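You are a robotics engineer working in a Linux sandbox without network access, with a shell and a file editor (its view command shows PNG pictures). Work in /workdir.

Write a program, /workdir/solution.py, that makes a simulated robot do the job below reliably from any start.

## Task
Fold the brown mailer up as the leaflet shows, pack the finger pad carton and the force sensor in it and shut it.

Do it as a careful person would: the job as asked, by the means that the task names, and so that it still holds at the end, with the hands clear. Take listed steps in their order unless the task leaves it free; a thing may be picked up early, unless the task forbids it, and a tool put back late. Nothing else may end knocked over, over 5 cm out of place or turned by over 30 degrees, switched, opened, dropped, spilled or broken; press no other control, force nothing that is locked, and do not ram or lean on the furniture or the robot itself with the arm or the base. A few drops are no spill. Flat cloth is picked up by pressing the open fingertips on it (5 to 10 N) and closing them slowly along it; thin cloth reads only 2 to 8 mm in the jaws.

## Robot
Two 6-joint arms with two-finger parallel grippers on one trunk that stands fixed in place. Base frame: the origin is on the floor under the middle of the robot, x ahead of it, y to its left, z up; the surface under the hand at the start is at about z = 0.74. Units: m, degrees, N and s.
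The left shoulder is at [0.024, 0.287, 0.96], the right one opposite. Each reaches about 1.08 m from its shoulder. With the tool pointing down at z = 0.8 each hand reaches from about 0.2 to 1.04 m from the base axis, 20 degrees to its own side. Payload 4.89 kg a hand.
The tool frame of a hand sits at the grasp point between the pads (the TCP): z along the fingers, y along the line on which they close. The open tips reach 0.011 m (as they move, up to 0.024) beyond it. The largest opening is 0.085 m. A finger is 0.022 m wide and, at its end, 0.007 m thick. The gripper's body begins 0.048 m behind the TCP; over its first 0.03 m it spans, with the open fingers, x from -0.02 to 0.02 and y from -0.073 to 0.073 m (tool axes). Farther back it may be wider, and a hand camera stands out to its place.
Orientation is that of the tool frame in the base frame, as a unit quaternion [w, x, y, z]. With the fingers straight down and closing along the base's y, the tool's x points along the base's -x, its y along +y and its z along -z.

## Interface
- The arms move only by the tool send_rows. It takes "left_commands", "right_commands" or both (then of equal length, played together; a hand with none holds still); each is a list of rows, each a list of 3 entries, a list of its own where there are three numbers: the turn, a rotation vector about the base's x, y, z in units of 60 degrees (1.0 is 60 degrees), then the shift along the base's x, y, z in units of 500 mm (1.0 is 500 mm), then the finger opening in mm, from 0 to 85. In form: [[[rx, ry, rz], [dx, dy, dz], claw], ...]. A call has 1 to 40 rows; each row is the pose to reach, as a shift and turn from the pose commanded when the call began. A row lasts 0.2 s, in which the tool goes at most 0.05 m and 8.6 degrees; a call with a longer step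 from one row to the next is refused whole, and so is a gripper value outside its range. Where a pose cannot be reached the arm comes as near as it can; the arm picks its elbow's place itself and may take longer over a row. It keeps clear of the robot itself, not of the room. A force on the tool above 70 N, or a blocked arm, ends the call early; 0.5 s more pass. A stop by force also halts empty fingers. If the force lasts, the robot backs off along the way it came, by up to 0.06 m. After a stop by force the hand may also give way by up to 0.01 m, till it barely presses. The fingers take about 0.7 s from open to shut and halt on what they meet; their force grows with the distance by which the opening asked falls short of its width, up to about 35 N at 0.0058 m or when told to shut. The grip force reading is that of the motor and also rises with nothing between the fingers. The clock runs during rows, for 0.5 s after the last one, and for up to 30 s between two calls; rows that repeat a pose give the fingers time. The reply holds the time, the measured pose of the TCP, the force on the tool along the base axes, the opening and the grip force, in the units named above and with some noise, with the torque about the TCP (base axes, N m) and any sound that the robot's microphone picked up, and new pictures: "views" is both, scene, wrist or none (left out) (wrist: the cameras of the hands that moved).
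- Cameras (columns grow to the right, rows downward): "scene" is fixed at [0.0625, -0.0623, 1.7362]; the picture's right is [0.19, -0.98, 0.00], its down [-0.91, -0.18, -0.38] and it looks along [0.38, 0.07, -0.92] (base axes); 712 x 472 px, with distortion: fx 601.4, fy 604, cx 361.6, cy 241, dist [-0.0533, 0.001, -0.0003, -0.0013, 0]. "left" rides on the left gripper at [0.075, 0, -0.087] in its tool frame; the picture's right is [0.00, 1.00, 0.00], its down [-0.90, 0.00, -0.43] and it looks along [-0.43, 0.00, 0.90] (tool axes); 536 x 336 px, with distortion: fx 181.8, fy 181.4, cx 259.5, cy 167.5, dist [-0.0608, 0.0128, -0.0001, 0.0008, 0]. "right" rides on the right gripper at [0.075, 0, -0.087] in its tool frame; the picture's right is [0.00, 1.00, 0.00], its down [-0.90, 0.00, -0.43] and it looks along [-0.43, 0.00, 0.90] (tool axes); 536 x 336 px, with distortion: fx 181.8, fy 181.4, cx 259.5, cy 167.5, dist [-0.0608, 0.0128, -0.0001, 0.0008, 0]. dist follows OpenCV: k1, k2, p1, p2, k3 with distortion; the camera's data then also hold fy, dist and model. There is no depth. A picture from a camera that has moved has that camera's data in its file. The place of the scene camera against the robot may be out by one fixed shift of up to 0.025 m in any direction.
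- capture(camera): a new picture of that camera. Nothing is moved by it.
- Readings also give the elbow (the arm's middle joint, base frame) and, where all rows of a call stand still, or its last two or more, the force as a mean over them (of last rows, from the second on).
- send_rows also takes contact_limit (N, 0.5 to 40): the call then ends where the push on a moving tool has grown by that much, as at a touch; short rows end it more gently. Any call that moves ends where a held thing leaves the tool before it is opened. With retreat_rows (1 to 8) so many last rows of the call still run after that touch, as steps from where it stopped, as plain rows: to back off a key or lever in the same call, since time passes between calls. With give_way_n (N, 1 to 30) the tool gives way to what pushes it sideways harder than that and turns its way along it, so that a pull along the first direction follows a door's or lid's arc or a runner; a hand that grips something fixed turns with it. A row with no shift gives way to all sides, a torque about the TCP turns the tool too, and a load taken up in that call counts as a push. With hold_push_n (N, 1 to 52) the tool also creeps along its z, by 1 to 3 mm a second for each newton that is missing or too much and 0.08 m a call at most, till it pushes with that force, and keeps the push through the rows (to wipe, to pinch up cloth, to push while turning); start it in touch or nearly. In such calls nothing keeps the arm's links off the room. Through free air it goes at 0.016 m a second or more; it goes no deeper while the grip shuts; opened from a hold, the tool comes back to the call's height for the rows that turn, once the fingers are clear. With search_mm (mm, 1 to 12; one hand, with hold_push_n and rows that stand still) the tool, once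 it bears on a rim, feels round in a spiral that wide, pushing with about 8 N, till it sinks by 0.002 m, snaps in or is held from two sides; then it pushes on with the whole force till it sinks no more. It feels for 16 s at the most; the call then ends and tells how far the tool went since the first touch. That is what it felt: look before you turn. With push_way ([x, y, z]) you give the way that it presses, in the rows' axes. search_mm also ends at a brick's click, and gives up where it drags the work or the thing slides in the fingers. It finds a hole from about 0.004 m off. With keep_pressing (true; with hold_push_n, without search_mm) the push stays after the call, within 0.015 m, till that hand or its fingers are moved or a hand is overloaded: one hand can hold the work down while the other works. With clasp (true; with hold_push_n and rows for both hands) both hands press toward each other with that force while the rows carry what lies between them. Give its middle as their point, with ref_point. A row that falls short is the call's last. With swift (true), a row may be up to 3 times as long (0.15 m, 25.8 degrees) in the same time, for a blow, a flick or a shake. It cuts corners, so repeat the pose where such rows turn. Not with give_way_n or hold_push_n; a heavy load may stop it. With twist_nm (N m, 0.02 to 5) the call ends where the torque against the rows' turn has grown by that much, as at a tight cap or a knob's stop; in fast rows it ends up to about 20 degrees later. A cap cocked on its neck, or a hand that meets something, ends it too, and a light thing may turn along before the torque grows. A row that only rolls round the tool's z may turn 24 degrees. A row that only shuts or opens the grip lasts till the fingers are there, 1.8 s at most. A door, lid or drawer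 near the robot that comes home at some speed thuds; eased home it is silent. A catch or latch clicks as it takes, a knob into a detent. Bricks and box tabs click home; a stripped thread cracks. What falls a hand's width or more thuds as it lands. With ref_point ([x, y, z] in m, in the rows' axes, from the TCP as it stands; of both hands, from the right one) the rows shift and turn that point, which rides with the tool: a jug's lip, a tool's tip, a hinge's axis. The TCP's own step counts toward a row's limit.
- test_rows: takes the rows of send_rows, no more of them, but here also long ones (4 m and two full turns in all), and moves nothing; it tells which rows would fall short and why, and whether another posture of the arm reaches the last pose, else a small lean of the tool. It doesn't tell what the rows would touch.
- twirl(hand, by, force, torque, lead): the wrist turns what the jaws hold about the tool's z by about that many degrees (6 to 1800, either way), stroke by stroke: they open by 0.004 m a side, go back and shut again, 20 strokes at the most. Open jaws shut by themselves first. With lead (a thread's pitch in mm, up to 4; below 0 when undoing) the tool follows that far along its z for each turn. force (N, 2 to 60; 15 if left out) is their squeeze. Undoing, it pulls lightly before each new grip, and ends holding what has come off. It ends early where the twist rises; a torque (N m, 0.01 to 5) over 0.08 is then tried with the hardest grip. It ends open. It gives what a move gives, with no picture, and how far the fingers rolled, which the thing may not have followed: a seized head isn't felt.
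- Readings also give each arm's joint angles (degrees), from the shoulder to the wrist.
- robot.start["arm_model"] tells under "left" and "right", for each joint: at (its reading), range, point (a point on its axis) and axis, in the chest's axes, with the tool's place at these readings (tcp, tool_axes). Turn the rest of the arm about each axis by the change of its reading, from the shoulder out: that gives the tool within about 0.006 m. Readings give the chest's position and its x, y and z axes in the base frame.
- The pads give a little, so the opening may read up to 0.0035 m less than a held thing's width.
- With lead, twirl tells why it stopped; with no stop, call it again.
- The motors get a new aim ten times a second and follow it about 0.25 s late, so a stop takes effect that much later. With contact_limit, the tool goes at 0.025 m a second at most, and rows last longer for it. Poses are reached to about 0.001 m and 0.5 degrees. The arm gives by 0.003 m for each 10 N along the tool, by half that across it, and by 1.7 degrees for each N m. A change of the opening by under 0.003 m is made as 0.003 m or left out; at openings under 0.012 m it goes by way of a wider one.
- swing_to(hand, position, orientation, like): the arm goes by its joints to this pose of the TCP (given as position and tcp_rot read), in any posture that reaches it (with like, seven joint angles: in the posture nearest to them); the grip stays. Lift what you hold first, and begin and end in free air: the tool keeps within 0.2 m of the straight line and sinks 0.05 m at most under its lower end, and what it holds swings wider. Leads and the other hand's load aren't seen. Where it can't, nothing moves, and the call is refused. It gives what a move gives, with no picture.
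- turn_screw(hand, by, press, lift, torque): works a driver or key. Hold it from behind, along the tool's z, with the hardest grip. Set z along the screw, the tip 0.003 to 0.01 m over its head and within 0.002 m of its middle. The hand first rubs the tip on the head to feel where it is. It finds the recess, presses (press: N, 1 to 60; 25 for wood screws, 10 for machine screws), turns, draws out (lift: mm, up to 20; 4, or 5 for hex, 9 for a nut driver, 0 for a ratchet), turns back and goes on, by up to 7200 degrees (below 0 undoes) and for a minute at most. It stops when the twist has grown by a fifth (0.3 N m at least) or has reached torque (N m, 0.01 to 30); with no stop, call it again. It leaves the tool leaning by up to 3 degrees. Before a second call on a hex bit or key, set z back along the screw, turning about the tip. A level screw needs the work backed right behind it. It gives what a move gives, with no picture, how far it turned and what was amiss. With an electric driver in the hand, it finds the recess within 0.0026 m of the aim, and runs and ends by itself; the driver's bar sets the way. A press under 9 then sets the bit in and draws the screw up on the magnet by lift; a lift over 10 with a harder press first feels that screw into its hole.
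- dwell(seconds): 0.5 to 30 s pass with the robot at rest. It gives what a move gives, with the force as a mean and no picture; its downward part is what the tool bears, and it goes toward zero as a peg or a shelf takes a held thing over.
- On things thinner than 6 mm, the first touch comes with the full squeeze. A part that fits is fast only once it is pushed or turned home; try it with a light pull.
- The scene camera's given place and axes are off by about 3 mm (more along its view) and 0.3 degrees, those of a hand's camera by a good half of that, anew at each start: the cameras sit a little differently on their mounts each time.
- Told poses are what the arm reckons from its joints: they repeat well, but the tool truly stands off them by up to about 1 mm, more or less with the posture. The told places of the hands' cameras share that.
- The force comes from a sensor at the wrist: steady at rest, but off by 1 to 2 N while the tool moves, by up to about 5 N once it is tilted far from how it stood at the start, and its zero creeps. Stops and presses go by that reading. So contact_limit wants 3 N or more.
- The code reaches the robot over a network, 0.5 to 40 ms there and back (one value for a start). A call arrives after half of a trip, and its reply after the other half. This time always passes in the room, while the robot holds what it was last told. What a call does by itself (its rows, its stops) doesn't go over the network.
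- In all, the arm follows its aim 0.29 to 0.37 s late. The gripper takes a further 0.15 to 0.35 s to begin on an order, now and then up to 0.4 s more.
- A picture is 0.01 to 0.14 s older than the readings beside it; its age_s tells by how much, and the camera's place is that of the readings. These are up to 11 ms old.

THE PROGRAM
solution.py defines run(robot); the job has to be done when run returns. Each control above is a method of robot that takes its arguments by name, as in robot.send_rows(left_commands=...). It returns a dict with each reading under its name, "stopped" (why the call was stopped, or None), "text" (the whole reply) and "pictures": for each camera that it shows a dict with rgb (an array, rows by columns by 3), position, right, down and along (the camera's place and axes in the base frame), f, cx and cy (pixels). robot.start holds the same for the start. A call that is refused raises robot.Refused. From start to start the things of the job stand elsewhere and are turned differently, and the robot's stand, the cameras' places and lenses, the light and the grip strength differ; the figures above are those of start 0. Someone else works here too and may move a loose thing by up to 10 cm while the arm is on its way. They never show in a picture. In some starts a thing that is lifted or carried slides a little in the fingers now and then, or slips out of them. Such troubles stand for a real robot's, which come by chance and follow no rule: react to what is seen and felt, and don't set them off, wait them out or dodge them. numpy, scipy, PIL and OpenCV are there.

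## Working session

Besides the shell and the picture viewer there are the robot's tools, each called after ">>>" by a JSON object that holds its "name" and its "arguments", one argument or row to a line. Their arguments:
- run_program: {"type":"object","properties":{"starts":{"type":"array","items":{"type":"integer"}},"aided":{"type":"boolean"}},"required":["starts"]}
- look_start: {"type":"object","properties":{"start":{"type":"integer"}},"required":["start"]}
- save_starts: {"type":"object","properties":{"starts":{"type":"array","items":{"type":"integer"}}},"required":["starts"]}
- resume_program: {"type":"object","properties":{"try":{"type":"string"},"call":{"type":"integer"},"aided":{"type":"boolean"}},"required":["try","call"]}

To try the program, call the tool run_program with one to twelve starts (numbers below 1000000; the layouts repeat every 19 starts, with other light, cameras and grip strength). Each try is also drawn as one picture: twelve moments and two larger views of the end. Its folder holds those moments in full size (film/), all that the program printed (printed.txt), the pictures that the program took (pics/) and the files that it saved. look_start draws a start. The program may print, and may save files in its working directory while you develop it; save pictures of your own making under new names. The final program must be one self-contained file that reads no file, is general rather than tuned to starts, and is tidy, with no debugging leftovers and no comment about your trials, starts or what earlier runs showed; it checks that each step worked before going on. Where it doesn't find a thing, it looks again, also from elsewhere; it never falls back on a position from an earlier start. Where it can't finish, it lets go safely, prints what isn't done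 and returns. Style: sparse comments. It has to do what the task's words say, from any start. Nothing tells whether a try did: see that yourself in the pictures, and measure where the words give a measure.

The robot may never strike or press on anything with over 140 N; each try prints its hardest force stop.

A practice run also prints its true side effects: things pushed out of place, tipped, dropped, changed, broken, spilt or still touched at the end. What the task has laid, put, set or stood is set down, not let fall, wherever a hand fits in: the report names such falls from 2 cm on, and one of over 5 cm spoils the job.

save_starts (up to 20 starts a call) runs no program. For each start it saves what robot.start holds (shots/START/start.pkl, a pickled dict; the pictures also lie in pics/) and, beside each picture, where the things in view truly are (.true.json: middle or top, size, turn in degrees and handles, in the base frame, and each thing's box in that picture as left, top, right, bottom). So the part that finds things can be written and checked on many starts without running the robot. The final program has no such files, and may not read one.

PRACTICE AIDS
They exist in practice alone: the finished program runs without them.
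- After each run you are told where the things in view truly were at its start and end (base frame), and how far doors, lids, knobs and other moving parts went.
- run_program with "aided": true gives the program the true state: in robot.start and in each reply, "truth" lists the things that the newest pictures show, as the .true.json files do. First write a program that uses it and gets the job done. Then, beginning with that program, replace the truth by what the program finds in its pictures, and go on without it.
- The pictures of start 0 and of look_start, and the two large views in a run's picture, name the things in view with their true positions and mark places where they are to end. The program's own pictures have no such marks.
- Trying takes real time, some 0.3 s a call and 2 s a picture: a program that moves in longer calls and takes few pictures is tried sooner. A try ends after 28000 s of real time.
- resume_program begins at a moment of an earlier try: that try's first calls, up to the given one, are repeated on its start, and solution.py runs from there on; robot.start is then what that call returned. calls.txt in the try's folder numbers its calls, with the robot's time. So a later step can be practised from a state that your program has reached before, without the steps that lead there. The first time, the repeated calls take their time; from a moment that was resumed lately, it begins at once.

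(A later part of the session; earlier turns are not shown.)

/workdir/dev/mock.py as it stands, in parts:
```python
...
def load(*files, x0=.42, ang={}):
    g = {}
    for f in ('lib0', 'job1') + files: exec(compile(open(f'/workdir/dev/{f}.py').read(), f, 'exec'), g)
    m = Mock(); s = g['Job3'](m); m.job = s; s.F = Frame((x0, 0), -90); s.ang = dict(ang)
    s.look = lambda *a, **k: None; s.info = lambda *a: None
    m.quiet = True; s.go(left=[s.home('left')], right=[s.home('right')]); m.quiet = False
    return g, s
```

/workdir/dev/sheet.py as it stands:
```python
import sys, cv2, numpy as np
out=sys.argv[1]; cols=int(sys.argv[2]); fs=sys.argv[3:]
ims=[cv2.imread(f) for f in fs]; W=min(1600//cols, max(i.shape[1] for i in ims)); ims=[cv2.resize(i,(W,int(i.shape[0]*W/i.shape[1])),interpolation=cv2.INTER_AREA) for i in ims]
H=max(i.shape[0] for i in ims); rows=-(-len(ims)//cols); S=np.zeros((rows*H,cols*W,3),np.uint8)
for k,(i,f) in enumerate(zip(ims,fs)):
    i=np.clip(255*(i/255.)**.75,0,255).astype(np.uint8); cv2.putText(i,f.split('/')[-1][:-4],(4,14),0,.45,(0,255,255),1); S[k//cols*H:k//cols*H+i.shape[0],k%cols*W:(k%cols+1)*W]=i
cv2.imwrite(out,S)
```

View /workdir/v/a.png

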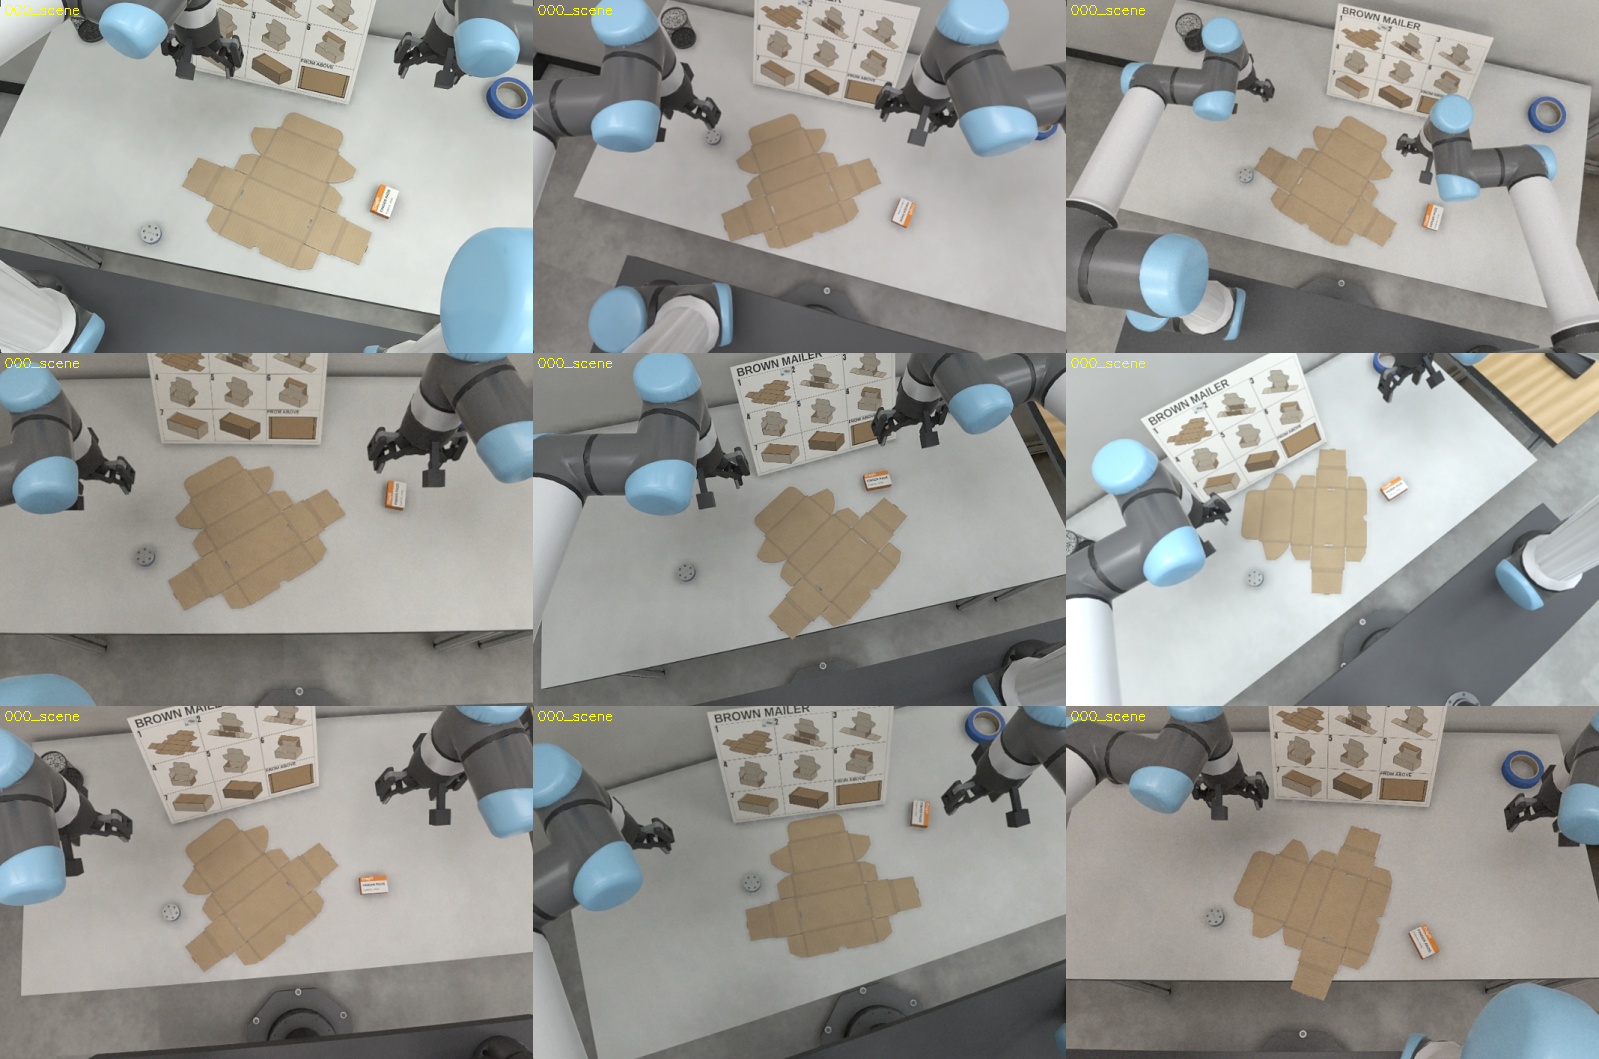

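View /workdir/v/b.png

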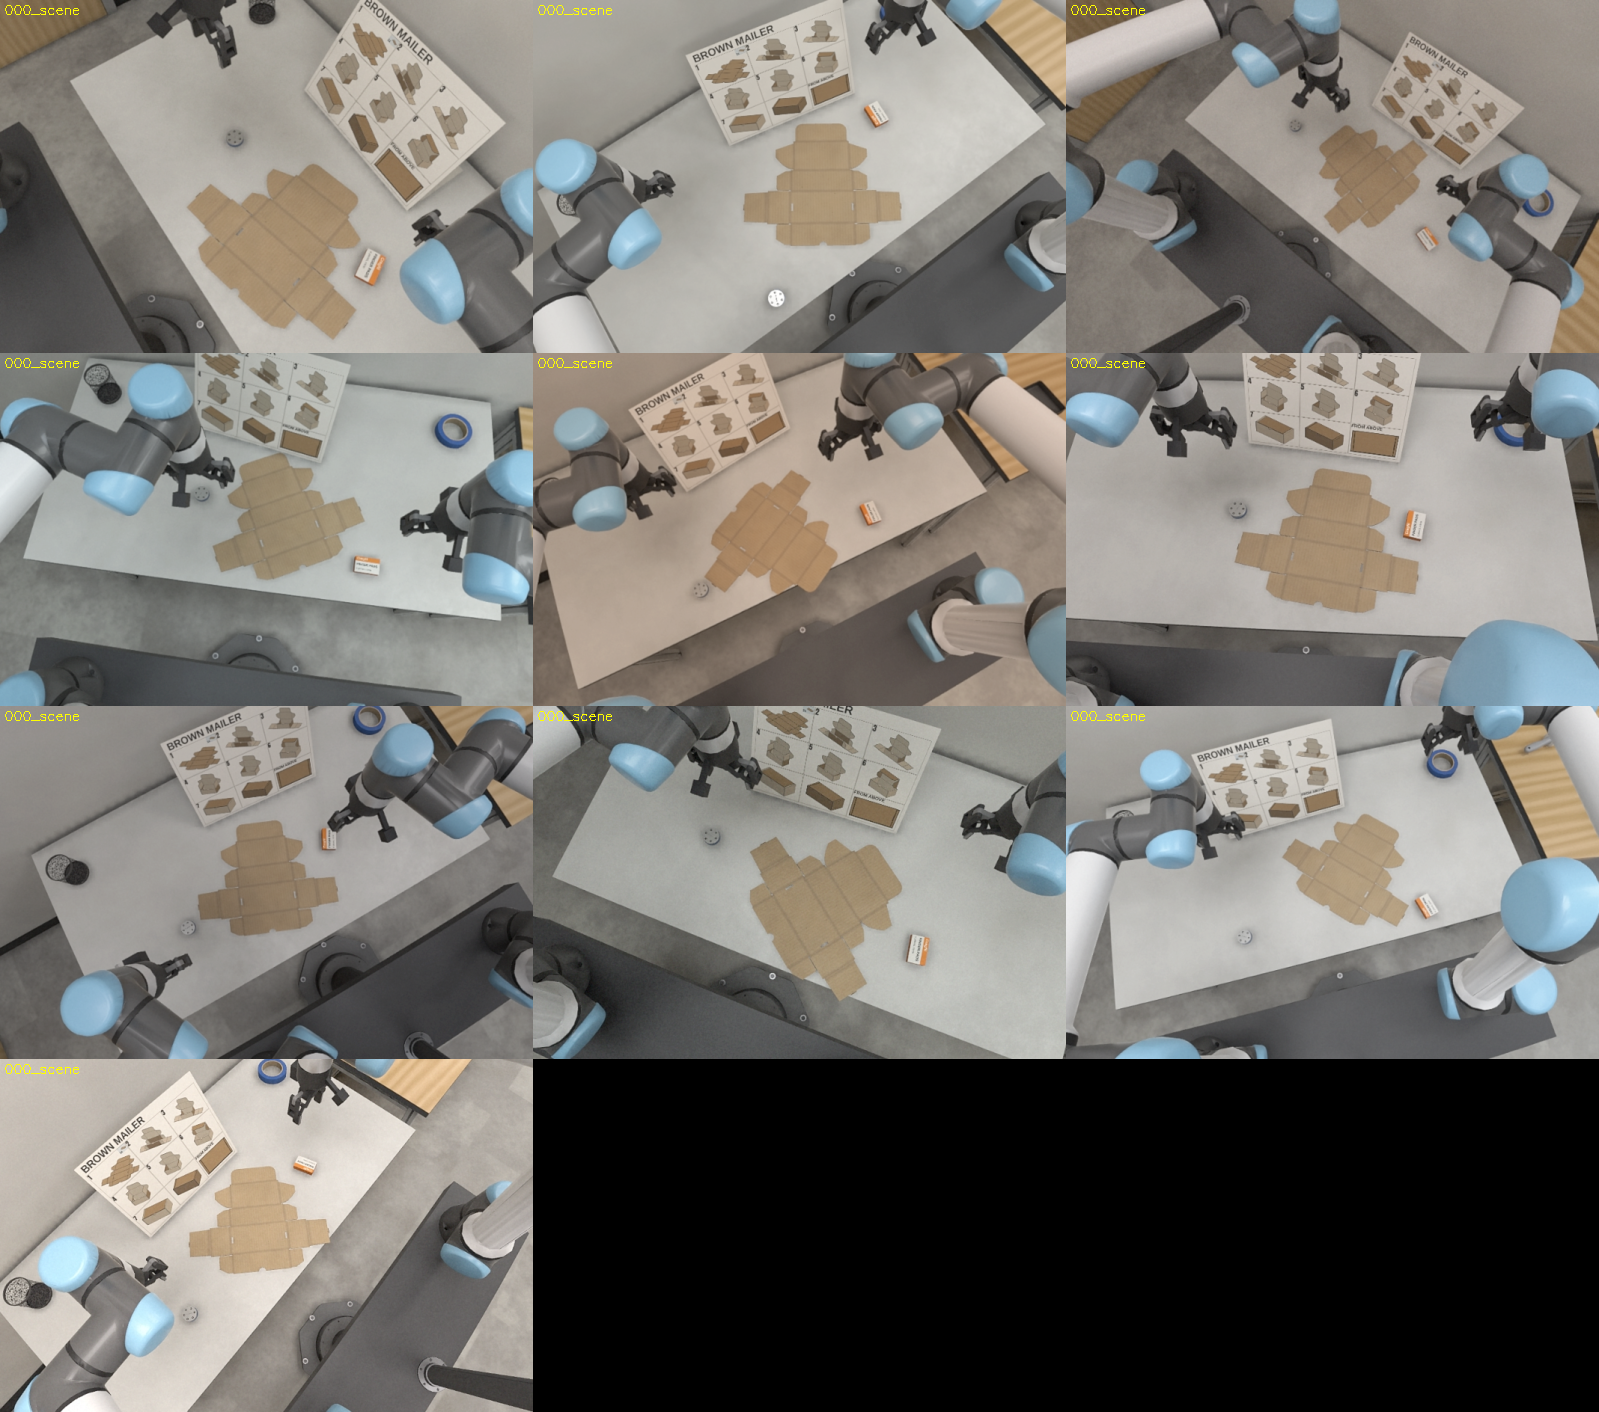

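```bash
cd /workdir; for d in runs/019_*; do echo $d; ls -la --time-style=full-iso $d | head -8; tail -1 $d/calls.txt; done; python3 - <<'E'
import json,pickle,numpy as np
for i in range(19):
    T={}
    for c in ('left','right','scene'):
        for t in json.load(open(f'shots/{i}/pics/000_{c}.true.json'))['things']: T[t['name']]=t
    s=pickle.load(open(f'shots/{i}/start.pkl','rb'))
    f=lambda n:(T[n]['centre'][:2],T[n]['yaw']) if n in T else None
    print(i,f('brown mailer'),f('finger pad carton'),f('force sensor'),f('leaflet'),T['brown mailer']['foot_top_z'],np.round(s['left_position'],2),np.round(s['right_position'],2))
print({k for k in T})
print(s.keys()); print(s['text'][:1500])
E
```

```text
runs/019_start14
total 1360
drwxr-xr-x  4 agent agent    4096 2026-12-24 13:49:39.090022340 +0000 .
drwxr-xr-x 37 agent agent    4096 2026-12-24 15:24:28.825766820 +0000 ..
-rw-r--r--  1 agent agent     576 1970-01-01 00:00:00.000000000 +0000 calls.txt
drwxr-xr-x  2 agent agent    4096 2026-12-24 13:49:39.082022340 +0000 film
-rw-r--r--  1 agent agent 1349968 1970-01-01 00:00:00.000000000 +0000 film.png
drwxr-xr-x  2 agent agent    4096 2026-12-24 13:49:31.194128595 +0000 pics
-rw-r--r--  1 agent agent     969 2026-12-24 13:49:31.202022694 +0000 printed.txt
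31 68.3 s capture
runs/019_start2
total 1324
drwxr-xr-x  4 agent agent    4096 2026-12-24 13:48:50.890024504 +0000 .
drwxr-xr-x 37 agent agent    4096 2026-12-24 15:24:28.825766820 +0000 ..
-rw-r--r--  1 agent agent     576 1970-01-01 00:00:00.000000000 +0000 calls.txt
drwxr-xr-x  2 agent agent    4096 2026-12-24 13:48:50.882024505 +0000 film
-rw-r--r--  1 agent agent 1313341 1970-01-01 00:00:00.000000000 +0000 film.png
drwxr-xr-x  2 agent agent    4096 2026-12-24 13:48:43.220536544 +0000 pics
-rw-r--r--  1 agent agent    1243 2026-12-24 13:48:43.230024848 +0000 printed.txt
31 67.5 s capture
runs/019_start26
total 1332
drwxr-xr-x  4 agent agent    4096 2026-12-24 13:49:48.658021910 +0000 .
drwxr-xr-x 37 agent agent    4096 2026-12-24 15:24:28.825766820 +0000 ..
-rw-r--r--  1 agent agent     576 1970-01-01 00:00:00.000000000 +0000 calls.txt
drwxr-xr-x  2 agent agent    4096 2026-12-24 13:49:48.650021910 +0000 film
-rw-r--r--  1 agent agent 1319893 1970-01-01 00:00:00.000000000 +0000 film.png
drwxr-xr-x  2 agent agent    4096 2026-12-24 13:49:40.504583988 +0000 pics
-rw-r--r--  1 agent agent     984 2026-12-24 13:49:40.514022276 +0000 printed.txt
31 72.2 s capture
runs/019_start9
total 1440
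drwxr-xr-x  4 agent agent    4096 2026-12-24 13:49:39.618022316 +0000 .
drwxr-xr-x 37 agent agent    4096 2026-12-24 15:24:28.825766820 +0000 ..
-rw-r--r--  1 agent agent     577 1970-01-01 00:00:00.000000000 +0000 calls.txt
drwxr-xr-x  2 agent agent    4096 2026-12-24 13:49:39.610022316 +0000 film
-rw-r--r--  1 agent agent 1429937 1970-01-01 00:00:00.000000000 +0000 film.png
drwxr-xr-x  2 agent agent    4096 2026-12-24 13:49:31.633716361 +0000 pics
-rw-r--r--  1 agent agent    1011 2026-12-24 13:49:31.646022674 +0000 printed.txt
31 69.1 s capture
0 ([0.385, -0.017], -104.0) ([0.449, -0.263], -13.0) ([0.269, 0.245], 85.0) ([0.805, 0.055], -94.0) [0.74, 0.743] [0.54 0.15 1.02] [ 0.61 -0.27  1.03]
1 ([0.435, 0.168], -53.0) ([0.466, -0.112], 170.0) ([0.541, 0.466], -179.0) None [0.74, 0.743] [0.46 0.41 1.05] [ 0.56 -0.01  1.07]
2 ([0.443, 0.109], -108.0) ([0.451, -0.216], -5.0) ([0.448, 0.352], -107.0) None [0.74, 0.743] [0.61 0.34 0.98] [ 0.55 -0.12  0.99]
3 ([0.522, 0.125], -58.0) ([0.652, -0.215], -12.0) ([0.494, 0.393], 1.0) None [0.74, 0.743] [0.56 0.42 0.97] [ 0.54 -0.13  1.07]
4 ([0.421, -0.067], -56.0) ([0.632, -0.222], -90.0) ([0.478, 0.326], -65.0) ([0.834, -0.099], -84.0) [0.74, 0.743] [0.53 0.19 1.06] [ 0.59 -0.22  1.02]
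5 ([0.513, -0.052], -39.0) ([0.466, -0.257], -93.0) ([0.489, 0.221], -32.0) None [0.74, 0.743] [0.56 0.23 0.99] [ 0.59 -0.34  1.  ]
6 ([0.501, 0.109], -56.0) ([0.53, -0.185], -90.0) ([0.501, 0.348], -162.0) None [0.74, 0.743] [0.6  0.39 1.07] [ 0.63 -0.18  1.08]
7 ([0.472, 0.091], -96.0) ([0.645, -0.217], 154.0) ([0.596, 0.273], 17.0) None [0.74, 0.743] [0.62 0.44 1.06] [ 0.53 -0.18  1.06]
8 ([0.497, -0.137], -19.0) ([0.406, -0.34], -156.0) ([0.467, 0.164], 25.0) ([0.887, -0.179], -93.0) [0.74, 0.743] [0.64 0.08 0.98] [ 0.57 -0.52  1.02]
9 ([0.482, -0.079], -77.0) ([0.653, -0.235], -155.0) ([0.59, 0.217], -120.0) None [0.74, 0.743] [0.58 0.23 1.08] [ 0.67 -0.31  0.99]
10 ([0.461, 0.027], -125.0) ([0.597, -0.273], -7.0) ([0.329, 0.274], 161.0) ([0.826, -0.077], -101.0) [0.74, 0.743] [0.64 0.36 1.02] [ 0.65 -0.29  1.05]
11 ([0.531, -0.105], -11.0) ([0.483, -0.358], -108.0) ([0.519, 0.28], -84.0) None [0.74, 0.743] [0.54 0.14 1.07] [ 0.55 -0.3   1.01]
12 ([0.544, -0.073], -63.0) ([0.476, -0.302], -92.0) ([0.63, 0.203], 157.0) None [0.74, 0.743] [0.55 0.13 1.06] [ 0.5  -0.35  1.04]
13 ([0.534, -0.009], 118.0) ([0.42, -0.347], -6.0) ([0.428, 0.228], -7.0) None [0.74, 0.743] [0.61 0.2  1.01] [ 0.5  -0.26  1.07]
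14 ([0.385, -0.097], -98.0) ([0.488, -0.315], -12.0) ([0.512, 0.138], -30.0) ([0.79, -0.082], -96.0) [0.74, 0.743] [0.54 0.15 1.02] [ 0.55 -0.43  1.05]
15 ([0.517, 0.167], -112.0) ([0.588, -0.102], -30.0) ([0.558, 0.434], -85.0) None [0.74, 0.743] [0.45 0.46 1.05] [ 0.55 -0.08  1.04]
16 ([0.418, -0.077], -128.0) ([0.437, -0.371], -172.0) ([0.524, 0.235], 82.0) ([0.795, -0.009], -87.0) [0.74, 0.743] [0.6  0.16 1.  ] [ 0.64 -0.37  1.03]
17 ([0.496, -0.086], -136.0) ([0.345, -0.324], 14.0) ([0.391, 0.266], -115.0) ([0.848, 0.057], -87.0) [0.74, 0.743] [0.59 0.22 1.02] [ 0.68 -0.4   1.07]
18 ([0.543, -0.007], -134.0) ([0.59, -0.306], 15.0) ([0.545, 0.309], -125.0) None [0.74, 0.743] [0.59 0.31 1.  ] [ 0.61 -0.29  1.02]
{'finger pad carton', 'force sensor', 'brown mailer inside', 'brown mailer right inner wall', 'brown mailer right lid wing', 'brown mailer left inner wall', 'brown mailer', 'brown mailer left wall top', 'brown mailer right back ear', 'brown mailer tuck flap', 'brown mailer left outer wall', 'brown mailer lid', 'brown mailer back wall', 'brown mailer right wall top', 'brown mailer right outer wall', 'brown mailer left front ear'}
dict_keys(['stopped', 'text', 't', 'left_position', 'left_tcp_rot', 'left_contact_force', 'left_wrist_torque', 'left_opening', 'left_gripper_force', 'left_joint angles', 'left_elbow', 'right_position', 'right_tcp_rot', 'right_contact_force', 'right_wrist_torque', 'right_opening', 'right_gripper_force', 'right_joint angles', 'right_elbow', 'chest position', 'chest axes', 'pictures', 'arm_model'])
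t: 0.0
left_position: [0.5916, 0.3091, 1.0001]
left_tcp_rot: [0.001, -0.001, 1.0, -0.001]
left_contact_force: [0.0, 0.0, 0.0]
left_wrist_torque: [0.0, 0.0, 0.0]
left_opening: 0.0852
left_gripper_force: 0.1
left_joint angles: [-2.6, 8.0, 0.0, 102.8, 110.8, 89.9, -2.5]
left_elbow: [0.1188, 0.416, 1.3811]
right_position: [0.6076, -0.2941, 1.0242]
right_tcp_rot: [0.0, 0.0, 1.0, 0.0]
right_contact_force: [0.0, 0.0, 0.0]
right_wrist_torque: [0.0, 0.0, 0.0]
right_opening: 0.0852
right_gripper_force: 0.0
right_joint angles: [-0.9, 9.5, 0.0, 97.2, 106.7, 90.0, -0.9]
right_elbow: [0.13, -0.4141, 1.3791]
chest position: [0.0001, -0.0001, 0.9601]
chest axes: [[1.0, 0.0, 0.0], [0.0, 1.0, 0.0], [0.0, 0.0, 1.0]]
```

```bash
cd /workdir; ls runs/033_start7/pics | head -80; cat runs/033_start7/pics/$(ls runs/033_start7/pics | grep json | head -1); python3 dev/sheet.py v/a.png 3 $(ls runs/033_start7/pics/*.png | head -30 | awk 'NR%2==1' | head -12)
```

```text
241_right.json
241_right.png
245_left.json
245_left.png
246_right.json
246_right.png
248_left.json
248_left.png
249_right.json
249_right.png
253_left.json
253_left.png
258_right.json
258_right.png
259_left.json
259_left.png
261_right.json
261_right.png
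262_left.json
262_left.png
269_right.json
269_right.png
273_left.json
273_left.png
274_right.json
274_right.png
277_left.json
277_left.png
278_right.json
278_right.png
279_right.json
279_right.png
283_left.json
283_left.png
285_left.json
285_left.png
286_right.json
286_right.png
288_left.json
288_left.png
289_right.json
289_right.png
291_left.json
291_left.png
292_right.json
292_right.png
294_left.json
294_left.png
295_right.json
295_right.png
298_left.json
298_left.png
299_right.json
299_right.png
301_left.json
301_left.png
302_right.json
302_right.png
304_left.json
304_left.png
305_right.json
305_right.png
309_left.json
309_left.png
310_right.json
310_right.png
313_left.json
313_left.png
314_right.json
314_right.png
317_scene.json
317_scene.png
318_left.json
318_left.png
{"position": [0.3294, -0.2897, 1.0507], "right": [-0.0075, 1.0, -0.0007], "down": [0.9023, 0.0071, 0.4312], "along": [0.4312, 0.0026, -0.9023], "f": 181.8, "cx": 259.5, "cy": 167.5, "fy": 181.4, "dist": [-0.0608, 0.0128, -0.0001, 0.0008, 0], "model": "radial", "age_s": 0.054}
```

View /workdir/v/a.png

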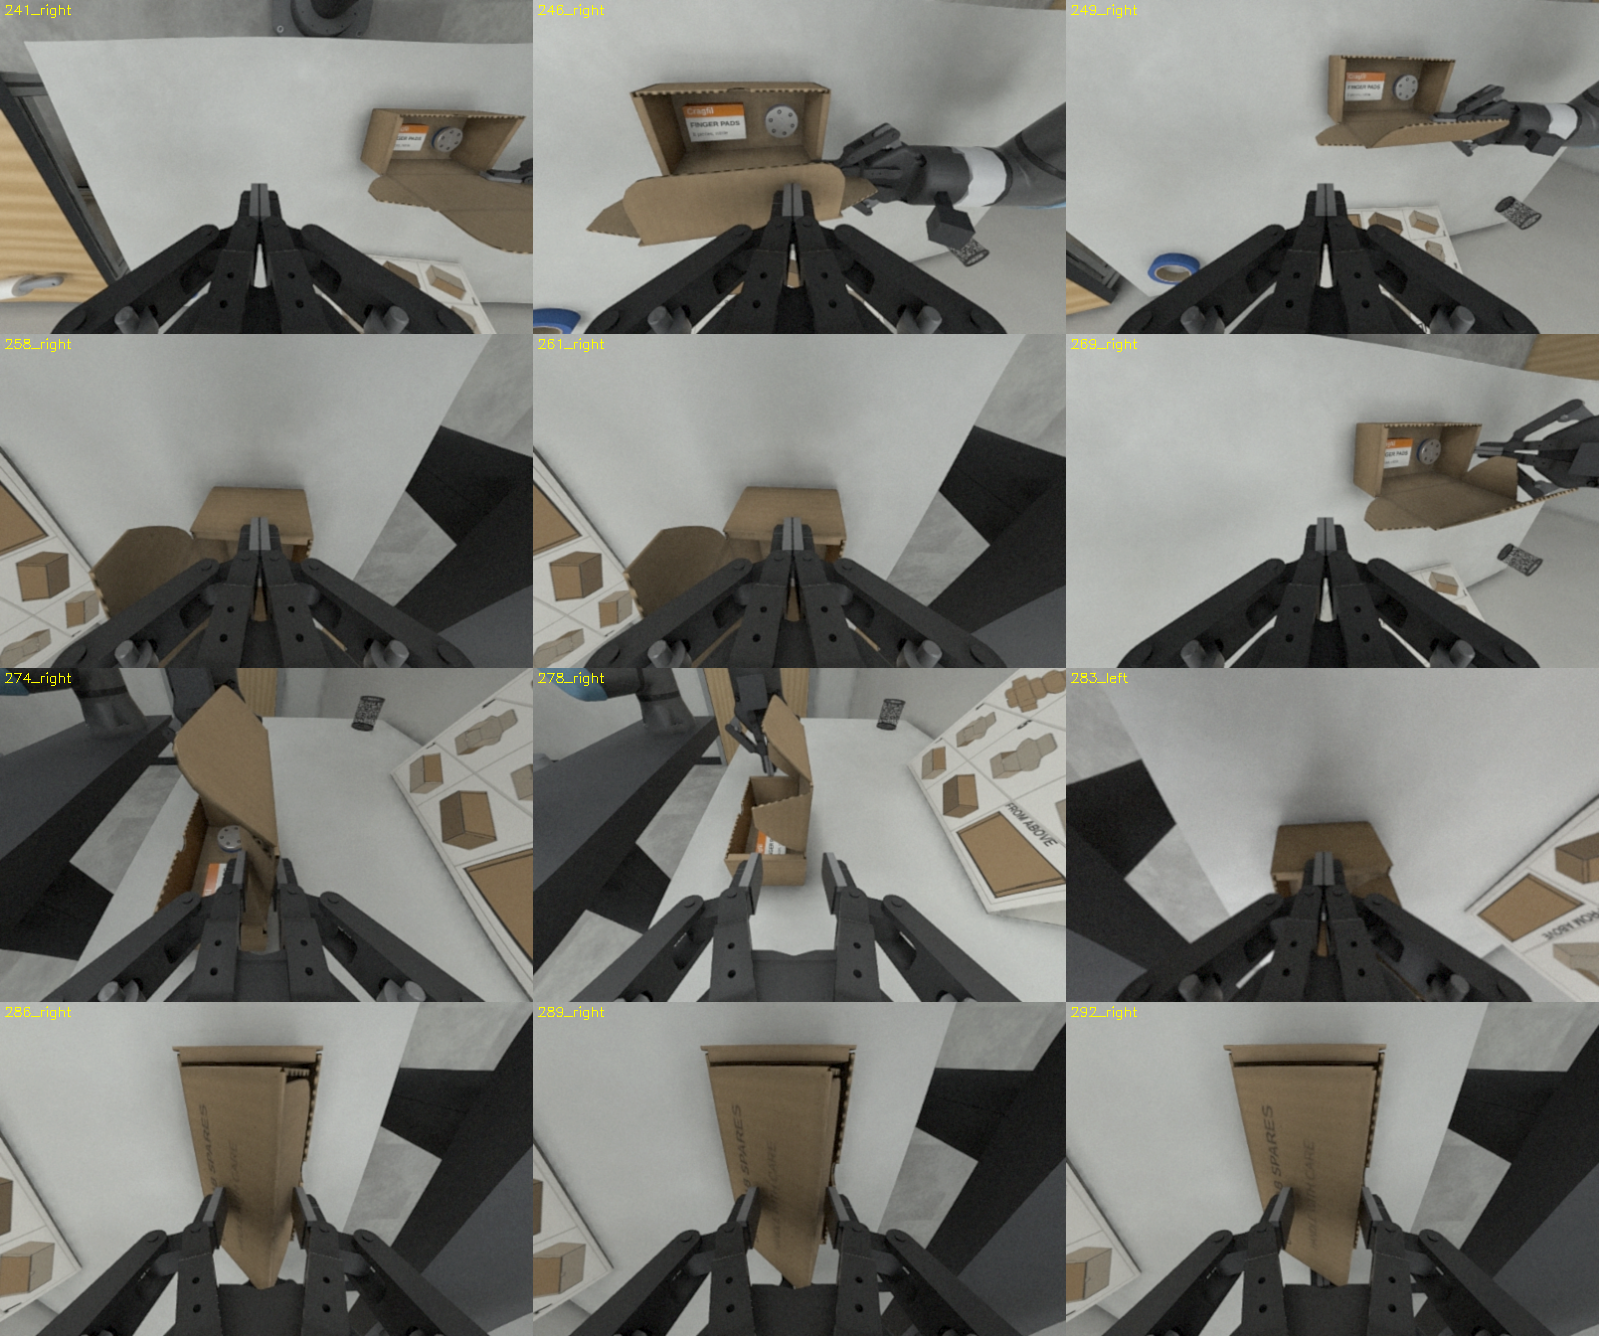

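```bash
cd /workdir; for r in 021 022 023 024 025; do echo == $r; cut -c1-260 runs/${r}_start7/printed.txt; done
```

```text
== 021
 T ([0.416, 0.0, 0.742], -90.0, 0) {'fw': 81.0, 'rfe': -1.2, 'lfe': -1.2, 'rwt': 0.8, 'riw': 0.8}
press [34.6  0.8  4.1] [ 1.1  0.8 14.5]
SHORT right 0.0076
SHORT right 0.0058
press [190.5  -0.2   1.2] [ 2.  -1.9 21.3]
peak T ([0.415, -0.001, 0.742], -90.0, 0) {'riw': 0.9, 'rwt': -0.9, 'tf': 3.0, 'rbe': -2.8, 'llw': 0.7, 'rfe': -1.1, 'rlw': -6.5, 'l': 10.7, 'lfe': -1.1, 'fw': 80.8, 'lbe': -2.8, 'bw': 136.6}
STOP stopped in row 3 (right hand): the held thing left the tool; the comma
rest T ([0.415, -0.001, 0.741], -90.0, 0) {'rlw': -3.5, 'riw': 0.7, 'rwt': -0.6, 'rfe': -1.1, 'rbe': -1.2, 'llw': 0.7, 'l': 1.3, 'fw': 80.8, 'bw': 77.8, 'tf': 1.4}
hold ('r', [28.0, -47.1, 38.0], [1.1, 1.2, 1.0], 2.9)
peak T ([0.415, -0.002, 0.742], -90.0, 1) {'lfe': 147.8, 'fw': 87.2, 'lbe': -1.2, 'rfe': -1.1, 'bw': 75.8, 'llw': 0.7, 'rbe': -1.2, 'l': 1.0}
rest T ([0.415, -0.001, 0.742], -90.0, 1) {'fw': 87.2, 'rfe': -1.1, 'lfe': 86.3, 'lbe': -1.2, 'bw': 75.8, 'llw': 0.7, 'rbe': -1.2, 'l': 1.0}
peak T ([0.415, -0.002, 0.742], -90.0, 1) {'lbe': 139.5, 'fw': 87.3, 'lfe': 86.3, 'rfe': -1.1, 'llw': 0.7, 'bw': 74.2, 'l': 0.9, 'rbe': -1.2}
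rest T ([0.415, -0.001, 0.742], -90.0, 1) {'fw': 87.2, 'rfe': -1.1, 'lbe': 81.3, 'lfe': 86.3, 'llw': 0.7, 'bw': 73.8, 'rbe': -1.2, 'l': 0.9}
 T ([0.415, -0.001, 0.742], -90.0, 0) {'llw': 0.7, 'rlw': -3.5, 'riw': 0.7, 'rwt': -0.6, 'rfe': -1.1, 'rbe': -1.2, 'lfe': 86.3, 'lbe': 81.3}
hold ('l', [-27.7, -47.7, 37.2], [-1.3, -0.4, 0.2], 2.9)
peak T ([0.415, -0.001, 0.743], -90.0, 1) {'rfe': 147.4, 'fw': 87.0, 'lfe': 86.2, 'rbe': -1.2, 'rwt': -0.6, 'lbe': 81.3, 'bw': 72.9, 'riw': 0.7, 'rlw': -3.6, 'l': 0.8}
rest T ([0.415, -0.001, 0.742], -90.0, 1) {'fw': 87.0, 'rwt': -0.6, 'riw': 0.7, 'lfe': 86.2, 'rfe': 86.1, 'rbe': -1.2, 'lbe': 81.3, 'bw': 72.9, 'rlw': -3.6, 'l': 0.8}
peak T ([0.415, -0.001, 0.742], -90.0, 1) {'rbe': 140.9, 'fw': 86.9, 'rfe': 86.1, 'lfe': 86.2, 'rwt': -0.6, 'rlw': -3.6, 'bw': 74.3, 'lbe': 81.3, 'riw': 0.7, 'l': 0.7}
rest T ([0.415, -0.001, 0.742], -90.0, 1) {'fw': 87.0, 'rwt': -0.6, 'riw': 0.7, 'lfe': 86.2, 'rbe': 82.1, 'rfe': 86.1, 'lbe': 81.2, 'rlw': -3.6, 'bw': 73.3, 'l': 0.7}
ears T ([0.415, -0.001, 0.742], -90.0, 1) {'fw': 87.0, 'lfe': 86.2, 'lbe': 81.2, 'riw': 0.7, 'bw': 73.3, 'rwt': -0.6, 'rfe': 86.1, 'rlw': -3.6, 'l': 0.7}
== 022
lifted T ([0.432, -0.025, 0.741], -92.0, 0) {'riw': 0.7, 'rwt': -0.6, 'lfe': 86.2, 'fw': 64.7, 'rfe': -1.1, 'lbe': 81.3, 'rbe': -1.2, 'llw': 0.7, 'bw': 72.0}
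up ('r', [107.2, -0.1, 106.1], [3.0, 1.6, 1.0], 0.0)
up T ([0.461, -0.039, 0.741], -100.0, 0) {'lfe': 86.2, 'fw': 62.0, 'rfe': -1.1, 'rlw': -3.6, 'rbe': -1.2, 'lbe': 81.3, 'bw': 70.8}
over ('r', [49.1, 0.1, 67.7], [0.0, 0.7, -0.1], 0.0)
over T ([0.461, -0.039, 0.741], -100.0, 0) {'fw': 62.0, 'lfe': 86.2, 'rfe': -1.1, 'bw': 70.8, 'rbe': -1.2, 'lbe': 81.3, 'rlw': -3.6, 'tf': 1.3}
open ('r', [78.9, -0.0, 69.1], [-0.4, 0.6, 0.1], 59.5)
open T ([0.461, -0.039, 0.741], -100.0, 0) {'lfe': 86.2, 'fw': 62.0, 'rfe': -1.1, 'bw': 70.8, 'rbe': -1.2, 'rlw': -3.6, 'lbe': 81.3}
down ('r', [81.7, 0.2, 25.3], [0.0, 0.0, 0.5], 35.5)
down T ([0.461, -0.039, 0.741], -100.0, 0) {'fw': 62.0, 'rfe': -1.1, 'lfe': 86.2, 'bw': 70.8, 'rbe': -1.2, 'rlw': -3.6, 'lbe': 81.3}
shut ('r', [83.8, -0.2, 23.4], [-0.4, 0.3, 0.4], 24.8)
 T ([0.461, -0.039, 0.741], -100.0, 0) {'fw': 62.0, 'rfe': -1.1, 'lfe': 86.2, 'bw': 70.8, 'rbe': -1.2, 'rlw': -3.6, 'lbe': 81.3}
shut ('r', [86.9, -0.5, 23.9], [-0.5, 0.2, -0.1], 17.5)
 T ([0.461, -0.039, 0.741], -100.0, 0) {'rfe': -1.1, 'fw': 62.0, 'lfe': 86.2, 'rbe': -1.2, 'bw': 70.8, 'rlw': -3.6, 'lbe': 81.3}
shut ('r', [89.1, 0.0, 24.3], [-0.3, 0.2, -0.0], 11.5)
 T ([0.461, -0.039, 0.741], -100.0, 0) {'rfe': -1.1, 'fw': 62.0, 'lfe': 86.2, 'rbe': -1.2, 'bw': 70.8, 'rlw': -3.6, 'lbe': 81.3}
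shut ('r', [90.2, -0.3, 24.2], [-0.3, 0.3, -0.1], 0.0)
[]
 T ([0.461, -0.039, 0.741], -100.0, 0) {'rfe': -1.1, 'fw': 62.0, 'lfe': 86.2, 'rbe': -1.2, 'bw': 70.8, 'rlw': -3.6, 'lbe': 81.3}
loose T ([0.461, -0.039, 0.741], -100.0, 0) {'rfe': -1.1, 'fw': 62.0, 'lfe': 86.2, 'rbe': -1.2, 'bw': 70.8, 'rlw': -3.6, 'lbe': 81.3}
done T ([0.461, -0.039, 0.741], -100.0, 0) {'lfe': 86.2, 'fw': 62.0, 'lbe': 81.3, 'bw': 70.8, 'rfe': -1.1, 'llw': 0.7, 'rlw': -3.6}
== 023
lifted T ([0.414, 0.0, 0.785], -90.0, 12) {'fw': 60.0, 'lfe': 86.2, 'riw': 0.7, 'rwt': -0.6, 'lbe': 81.2, 'rfe': 86.0, 'bw': 73.1, 'l': 0.7, 'rbe': 82.0}
up ('r', [107.7, 1.1, 105.5], [3.6, 2.0, 0.7], 0.0)
up T ([0.415, 0.0, 0.743], -90.0, 1) {'riw': 5.5, 'fw': 86.9, 'rwt': 6.2, 'lfe': 86.2, 'rlw': -3.6, 'row': 80.9, 'rfe': 88.1, 'rbe': 85.8, 'lbe': 81.2, 'bw': 71.9, 'l': 0.6}
over ('r', [49.0, 0.6, 67.8], [0.1, 0.6, 1.8], 0.0)
over T ([0.415, 0.0, 0.743], -90.0, 1) {'riw': 12.0, 'fw': 87.2, 'rwt': 77.4, 'lfe': 86.2, 'row': 90.4, 'rfe': 90.0, 'rbe': 90.0, 'l': 0.6, 'bw': 71.9, 'rlw': -3.6, 'lbe': 81.2}
open ('r', [78.4, 0.8, 68.9], [-0.8, 0.0, 0.9], 60.4)
open T ([0.415, 0.0, 0.743], -90.0, 1) {'riw': 9.3, 'rwt': 83.8, 'fw': 87.0, 'row': 84.8, 'rfe': 88.7, 'lfe': 86.2, 'rbe': 87.3, 'rlw': -3.6, 'lbe': 81.2, 'bw': 71.9, 'l': 0.6}
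down ('r', [81.9, 1.0, 26.3], [-1.3, -0.1, 1.7], 36.7)
down T ([0.415, -0.001, 0.742], -90.0, 1) {'riw': 53.7, 'rwt': 94.9, 'row': 88.7, 'rfe': 89.2, 'rbe': 88.9, 'fw': 87.2, 'lfe': 86.2, 'rlw': -3.6, 'bw': 71.8, 'lbe': 81.2, 'l': 0.6}
shut ('r', [83.9, 1.0, 23.7], [-2.4, 0.3, 0.3], 24.8)
 T ([0.415, -0.001, 0.742], -90.0, 1) {'riw': 64.1, 'row': 89.0, 'rwt': 95.3, 'rfe': 89.2, 'rbe': 89.3, 'fw': 87.2, 'lfe': 86.2, 'rlw': -3.6, 'bw': 71.8, 'lbe': 81.2, 'l': 0.6}
shut ('r', [86.3, 1.2, 23.9], [-3.8, 0.0, -0.0], 20.8)
 T ([0.415, -0.002, 0.743], -90.0, 1) {'riw': 74.7, 'row': 89.0, 'rwt': 89.8, 'rfe': 89.3, 'rbe': 89.0, 'fw': 87.0, 'lfe': 86.2, 'rlw': -3.6, 'bw': 71.7, 'lbe': 81.2, 'l': 0.6}
shut ('r', [88.4, 1.5, 24.7], [-2.5, 0.3, 1.8], 14.4)
 T ([0.415, -0.001, 0.742], -90.0, 1) {'riw': 99.0, 'row': 89.3, 'rwt': 73.8, 'rfe': 89.3, 'rbe': 89.1, 'fw': 87.1, 'lfe': 86.2, 'rlw': -3.6, 'lbe': 81.2, 'bw': 71.7, 'l': 0.6}
shut ('r', [90.1, 1.4, 24.4], [-0.5, 1.0, 2.4], 9.2)
[]
 T ([0.415, 0.0, 0.742], -90.0, 1) {'riw': 111.1, 'row': 90.0, 'rwt': 69.0, 'rfe': 89.5, 'rbe': 89.5, 'fw': 87.4, 'lfe': 86.2, 'rlw': -3.6, 'lbe': 81.2, 'bw': 71.7, 'l': 0.6}
loose T ([0.415, -0.001, 0.742], -90.0, 1) {'riw': 104.4, 'row': 89.7, 'rwt': 74.7, 'rfe': 89.4, 'rbe': 89.3, 'fw': 87.3, 'lfe': 86.2, 'rlw': -3.6, 'lbe': 81.2, 'bw': 71.7, 'l': 0.6}
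done T ([0.415, -0.001, 0.742], -90.0, 1) {'fw': 87.2, 'lfe': 86.2, 'lbe': 81.2, 'bw': 71.7, 'rfe': 89.4, 'riw': 103.6, 'rwt': 75.6, 'row': 89.7, 'l': 0.6, 'llw': 0.6}
== 024
bar ('r', [75.2, 68.7, 39.6], [3.8, 4.8, 1.6], 0.0)
 T ([0.415, -0.001, 0.743], -90.0, 0) {'fw': 88.1, 'rbe': 89.3, 'rlw': -3.6, 'lfe': 86.2, 'rwt': 76.4, 'riw': 102.7, 'row': 89.7, 'bw': 75.8, 'lbe': 81.2, 'rfe': 89.4}
bar ('r', [75.5, 64.8, 42.3], [4.7, 6.8, 2.1], 0.0)
 T ([0.414, -0.001, 0.744], -91.0, 2) {'fw': 90.5, 'rbe': 89.5, 'rlw': -3.6, 'lfe': 86.2, 'riw': 102.7, 'row': 89.7, 'rwt': 76.4, 'bw': 76.1, 'lbe': 81.2, 'rfe': 89.4}
bar ('r', [75.9, 60.6, 43.9], [6.7, 10.2, 2.0], 0.0)
 T ([0.412, -0.001, 0.745], -92.0, 3) {'fw': 91.2, 'rbe': 89.7, 'rlw': -3.6, 'lfe': 86.2, 'riw': 102.7, 'row': 89.7, 'rwt': 76.4, 'bw': 76.8, 'lbe': 81.2, 'rfe': 89.4}
bar ('r', [74.6, 55.5, 44.3], [2.9, 4.5, 1.6], 0.0)
 T ([0.415, -0.001, 0.745], -90.0, 3) {'rbe': 89.4, 'fw': 90.6, 'rlw': -3.6, 'lfe': 86.2, 'rwt': 76.6, 'riw': 102.6, 'row': 89.7, 'rfe': 89.4, 'lbe': 81.2, 'bw': 88.6}
free T ([0.415, -0.001, 0.742], -90.0, 1) {'fw': 87.3, 'rbe': 89.4, 'lfe': 86.2, 'rlw': -3.6, 'row': 89.7, 'riw': 102.2, 'rwt': 76.9, 'lbe': 81.2, 'bw': 87.9, 'rfe': 89.4}
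top ('r', [88.8, 0.0, 66.2], [0.9, 0.1, 2.8], 0.0)
 T ([0.416, 0.0, 0.742], -90.0, 0) {'rwt': 80.5, 'fw': 87.8, 'riw': 98.7, 'rlw': -3.6, 'row': 89.6, 'lfe': 86.2, 'rfe': 89.4, 'rbe': 89.4, 'lbe': 81.2, 'bw': 88.2}
 force: [0.06, -0.91, 2.84]
right_wrist_torque: [0.07, 0.16, 0.07]
right_opening: 0.0
right_gripper_force: 17.9
right_joint angles: [21.5, 13.3, 0.0, 129.3, 146.0, 80.7, 21.7]
right_elbow: [0.1478, -0.378, 1.3744]
right joints allow a turn about the tool's z of: [150.0, -190.0]
chest position: [-0.0002, -0.0, 0.96]
chest axes: [[1.0, 0.0, 0.0001], [0.0, 1.0, 0.0], [-0.0001, 0.0, 1.0]]
heard: click
top ('r', [88.1, -0.2, 65.6], [1.2, -1.6, 9.5], 0.0)
 T ([0.416, 0.0, 0.742], -90.0, 1) {'rwt': 80.6, 'fw': 87.9, 'riw': 98.6, 'rlw': -3.7, 'row': 90.1, 'lfe': 86.2, 'rfe': 89.6, 'rbe': 89.6, 'lbe': 81.2, 'bw': 88.2}
]
right_mean force: [-1.61, -1.16, 9.47]
right_wrist_torque: [0.1, 0.17, 0.08]
right_opening: 0.0
right_gripper_force: 17.6
right_joint angles: [21.6, 13.4, 0.0, 129.3, 146.2, 80.7, 21.7]
right_elbow: [0.1489, -0.3772, 1.3729]
right joints allow a turn about the tool's z of: [150.0, -190.0]
chest position: [-0.0002, -0.0, 0.96]
chest axes: [[1.0, 0.0, 0.0002], [0.0, 1.0, 0.0], [-0.0002, 0.0, 1.0]]
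top ('r', [88.6, 0.1, 65.0], [0.9, -3.3, 18.4], 0.0)
 T ([0.416, 0.0, 0.742], -90.0, 1) {'rwt': 90.7, 'fw': 87.9, 'riw': 88.7, 'row': 89.7, 'rlw': -3.7, 'rfe': 89.4, 'lfe': 86.2, 'rbe': 89.4, 'lbe': 81.2, 'bw': 88.3}
6]
right_mean force: [-3.3, -0.9, 18.39]
right_wrist_torque: [0.15, 0.22, 0.1]
right_opening: 0.0
right_gripper_force: 18.0
right_joint angles: [21.4, 13.5, 0.0, 129.5, 146.6, 80.6, 21.6]
right_elbow: [0.1498, -0.3771, 1.3729]
right joints allow a turn about the tool's z of: [150.0, -190.0]
chest position: [-0.0004, -0.0, 0.96]
chest axes: [[1.0, 0.0, 0.0003], [0.0, 1.0, 0.0], [-0.0003, 0.0, 1.0]]
SHORT right 0.0074
SHORT right 0.0079
free T ([0.415, -0.001, 0.743], -90.0, 0) {'fw': 87.9, 'lfe': 86.2, 'lbe': 81.2, 'bw': 88.3, 'llw': 0.6, 'rfe': 89.4, 'riw': 88.6, 'rwt': 90.7, 'row': 89.5}
letgo T ([0.415, -0.001, 0.741], -90.0, 0) {'rlw': -3.7, 'llw': 0.6, 'rwt': 90.7, 'row': 89.5, 'rfe': 89.4, 'riw': 88.6, 'rbe': 89.4, 'lfe': 86.2, 'lbe': 81.2}
== 025
hold ('r', [28.2, -48.0, 37.6], [1.3, 1.3, 0.6], 2.9)
lifted T ([0.413, -0.001, 0.807], -90.0, 16) {'fw': 88.4, 'rfe': 89.4, 'rwt': 90.6, 'riw': 88.7, 'row': 89.5, 'rbe': 89.4, 'bw': 88.5, 'rlw': -3.7, 'lfe': 86.1}
up ('l', [-107.5, -0.1, 105.3], [-1.3, 0.2, -0.8], 0.0)
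up T ([0.415, -0.001, 0.742], -90.0, 0) {'liw': 6.1, 'fw': 88.5, 'llw': 0.6, 'lwt': 6.9, 'rfe': 89.4, 'rwt': 90.6, 'riw': 88.7, 'row': 89.5, 'low': 80.7, 'rbe': 89.4, 'lbe': 88.3, 'lfe': 88.3}
over ('l', [-49.0, 0.2, 67.5], [-0.8, -0.8, 2.6], 0.0)
over T ([0.415, -0.001, 0.742], -90.0, 0) {'liw': 11.9, 'fw': 88.2, 'lwt': 78.0, 'rfe': 89.4, 'low': 90.3, 'l': -2.8, 'rwt': 90.5, 'riw': 88.9, 'llw': 0.6, 'lbe': 89.8, 'lfe': 89.8, 'row': 89.5}
open ('l', [-78.4, 0.4, 68.6], [-0.0, -0.9, 1.8], 60.7)
open T ([0.415, -0.001, 0.742], -90.0, 0) {'liw': 9.4, 'lwt': 87.0, 'fw': 88.1, 'low': 81.6, 'llw': 0.6, 'lbe': 88.5, 'lfe': 88.4, 'rfe': 89.4, 'rwt': 90.5, 'riw': 88.9, 'row': 89.5, 'l': -2.5}
down ('l', [-81.2, 0.2, 25.3], [0.6, -1.8, 2.3], 36.0)
down T ([0.415, -0.001, 0.742], -90.0, 0) {'liw': 71.6, 'low': 87.9, 'lwt': 79.7, 'lbe': 89.1, 'lfe': 89.1, 'fw': 88.0, 'rfe': 89.4, 'rwt': 90.5, 'riw': 88.9, 'row': 89.5, 'bw': 88.0}
shut ('l', [-84.3, 0.1, 23.3], [2.2, -1.4, 0.2], 25.2)
 T ([0.415, -0.001, 0.742], -90.0, 0) {'liw': 78.8, 'low': 88.7, 'lwt': 82.6, 'lbe': 89.2, 'lfe': 89.2, 'fw': 88.0, 'rfe': 89.4, 'rwt': 90.4, 'riw': 88.9, 'row': 89.5, 'bw': 87.9}
STOP stopped in row 3 (left hand): the held thing left the tool; the comman
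shut ('l', [-86.5, 0.1, 23.6], [0.6, -0.9, 0.6], 18.0)
 T ([0.415, -0.001, 0.742], -90.0, 0) {'liw': 99.0, 'low': 89.1, 'lwt': 70.5, 'lbe': 89.3, 'lfe': 89.3, 'fw': 88.1, 'rfe': 89.4, 'rwt': 90.4, 'riw': 88.9, 'row': 89.5, 'rbe': 89.4}
STOP stopped in row 3 (left hand): the held thing left the tool; the comman
shut ('l', [-89.4, 0.1, 23.9], [0.8, -1.1, 0.7], 11.5)
 T ([0.415, -0.001, 0.742], -90.0, 0) {'liw': 107.0, 'low': 89.8, 'lwt': 72.1, 'lbe': 89.4, 'lfe': 89.4, 'fw': 88.1, 'rfe': 89.4, 'rwt': 90.4, 'riw': 88.9, 'row': 89.5, 'rbe': 89.4}
shut ('l', [-89.4, 0.1, 23.9], [-0.2, -0.6, 0.6], 9.2)
[]
 T ([0.415, -0.001, 0.742], -90.0, 0) {'liw': 106.5, 'low': 89.9, 'lwt': 73.7, 'lbe': 89.4, 'lfe': 89.4, 'fw': 88.1, 'rfe': 89.4, 'rwt': 90.4, 'riw': 88.9, 'row': 89.5, 'rbe': 89.4}
loose T ([0.415, -0.001, 0.742], -90.0, 0) {'liw': 105.3, 'low': 89.8, 'lwt': 73.8, 'lbe': 89.4, 'lfe': 89.4, 'fw': 88.1, 'rfe': 89.4, 'rwt': 90.4, 'riw': 88.9, 'row': 89.5, 'rbe': 89.4}
   heard: click
top ('l', [-87.0, 0.3, 66.1], [-0.6, -4.6, 17.1], 0.0)
SHORT left 0.0084
SHORT left 0.0079
done T ([0.415, -0.001, 0.742], -90.0, 0) {'fw': 88.8, 'rfe': 89.4, 'rwt': 90.4, 'riw': 88.9, 'row': 89.5, 'rbe': 89.4, 'bw': 89.3, 'l': -1.5, 'rlw': -3.8, 'lfe': 89.4, 'liw': 88.3, 'lwt': 91.0}
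 T ([0.414, -0.001, 0.741], -90.0, 0) {'rlw': -3.8, 'lwt': 91.0, 'rwt': 90.4, 'low': 89.5, 'lfe': 89.4, 'row': 89.5, 'liw': 88.3, 'lbe': 89.4, 'rfe': 89.4, 'riw': 88.9, 'rbe': 89.4}
SHORT left 0.0075
grip ('l', [-273.9, 180.6, 1.1], [1.0, -2.5, 8.7], 44.4)
27.5
SHORT left 0.008
in ('l', [-47.8, -0.5, 19.1], [-0.3, 0.2, 0.1], 44.4)
STOP stopped in row 1 (left hand): the force on the tool changed by as much
down ('l', [-47.3, -0.2, 12.9], [-0.1, 0.4, 1.0], 44.4)
 T ([0.414, -0.002, 0.741], -90.0, 0) {'l': -1.3, 'tf': -1.2, 'fw': 89.2, 'lwt': 91.0, 'bw': 89.3, 'rwt': 90.4, 'liw': 88.3, 'lfe': 89.4, 'low': 89.5, 'rlw': -3.8, 'riw': 88.9}
[('finger pad carton', [216.0, 230.0, 9.0], 154.0, 0), ('force sensor', [-49.0, 1.0, 12.0], 14.0, 0)]
 T ([0.414, -0.002, 0.741], -90.0, 0) {'rlw': -3.8, 'rwt': 90.4, 'lwt': 91.0, 'row': 89.5, 'low': 89.5, 'riw': 88.9, 'lfe': 89.4, 'liw': 88.3, 'tf': -1.2, 'l': -1.3, 'fw': 89.2}
grip ('r', [215.6, 230.0, 3.5], [0.2, 0.9, 0.6], 68.8)
26.4
in ('r', [34.0, 0.1, 26.6], [-1.2, -0.1, -0.2], 68.8)
STOP stopped in row 1 (right hand): the force on the tool changed by as muc
down ('r', [34.4, 0.1, 14.2], [-1.1, 0.1, -0.1], 68.8)
 T ([0.414, -0.002, 0.741], -90.0, 0) {'l': -1.3, 'tf': -1.2, 'fw': 89.2, 'rwt': 90.4, 'bw': 89.3, 'lwt': 91.0, 'rlw': -3.8, 'riw': 88.9, 'row': 89.5, 'liw': 88.3, 'low': 89.5}
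[('finger pad carton', [35.0, -1.0, 12.0], 90.0, 0), ('force sensor', [-49.0, 1.0, 12.0], 14.0, 0)]
```

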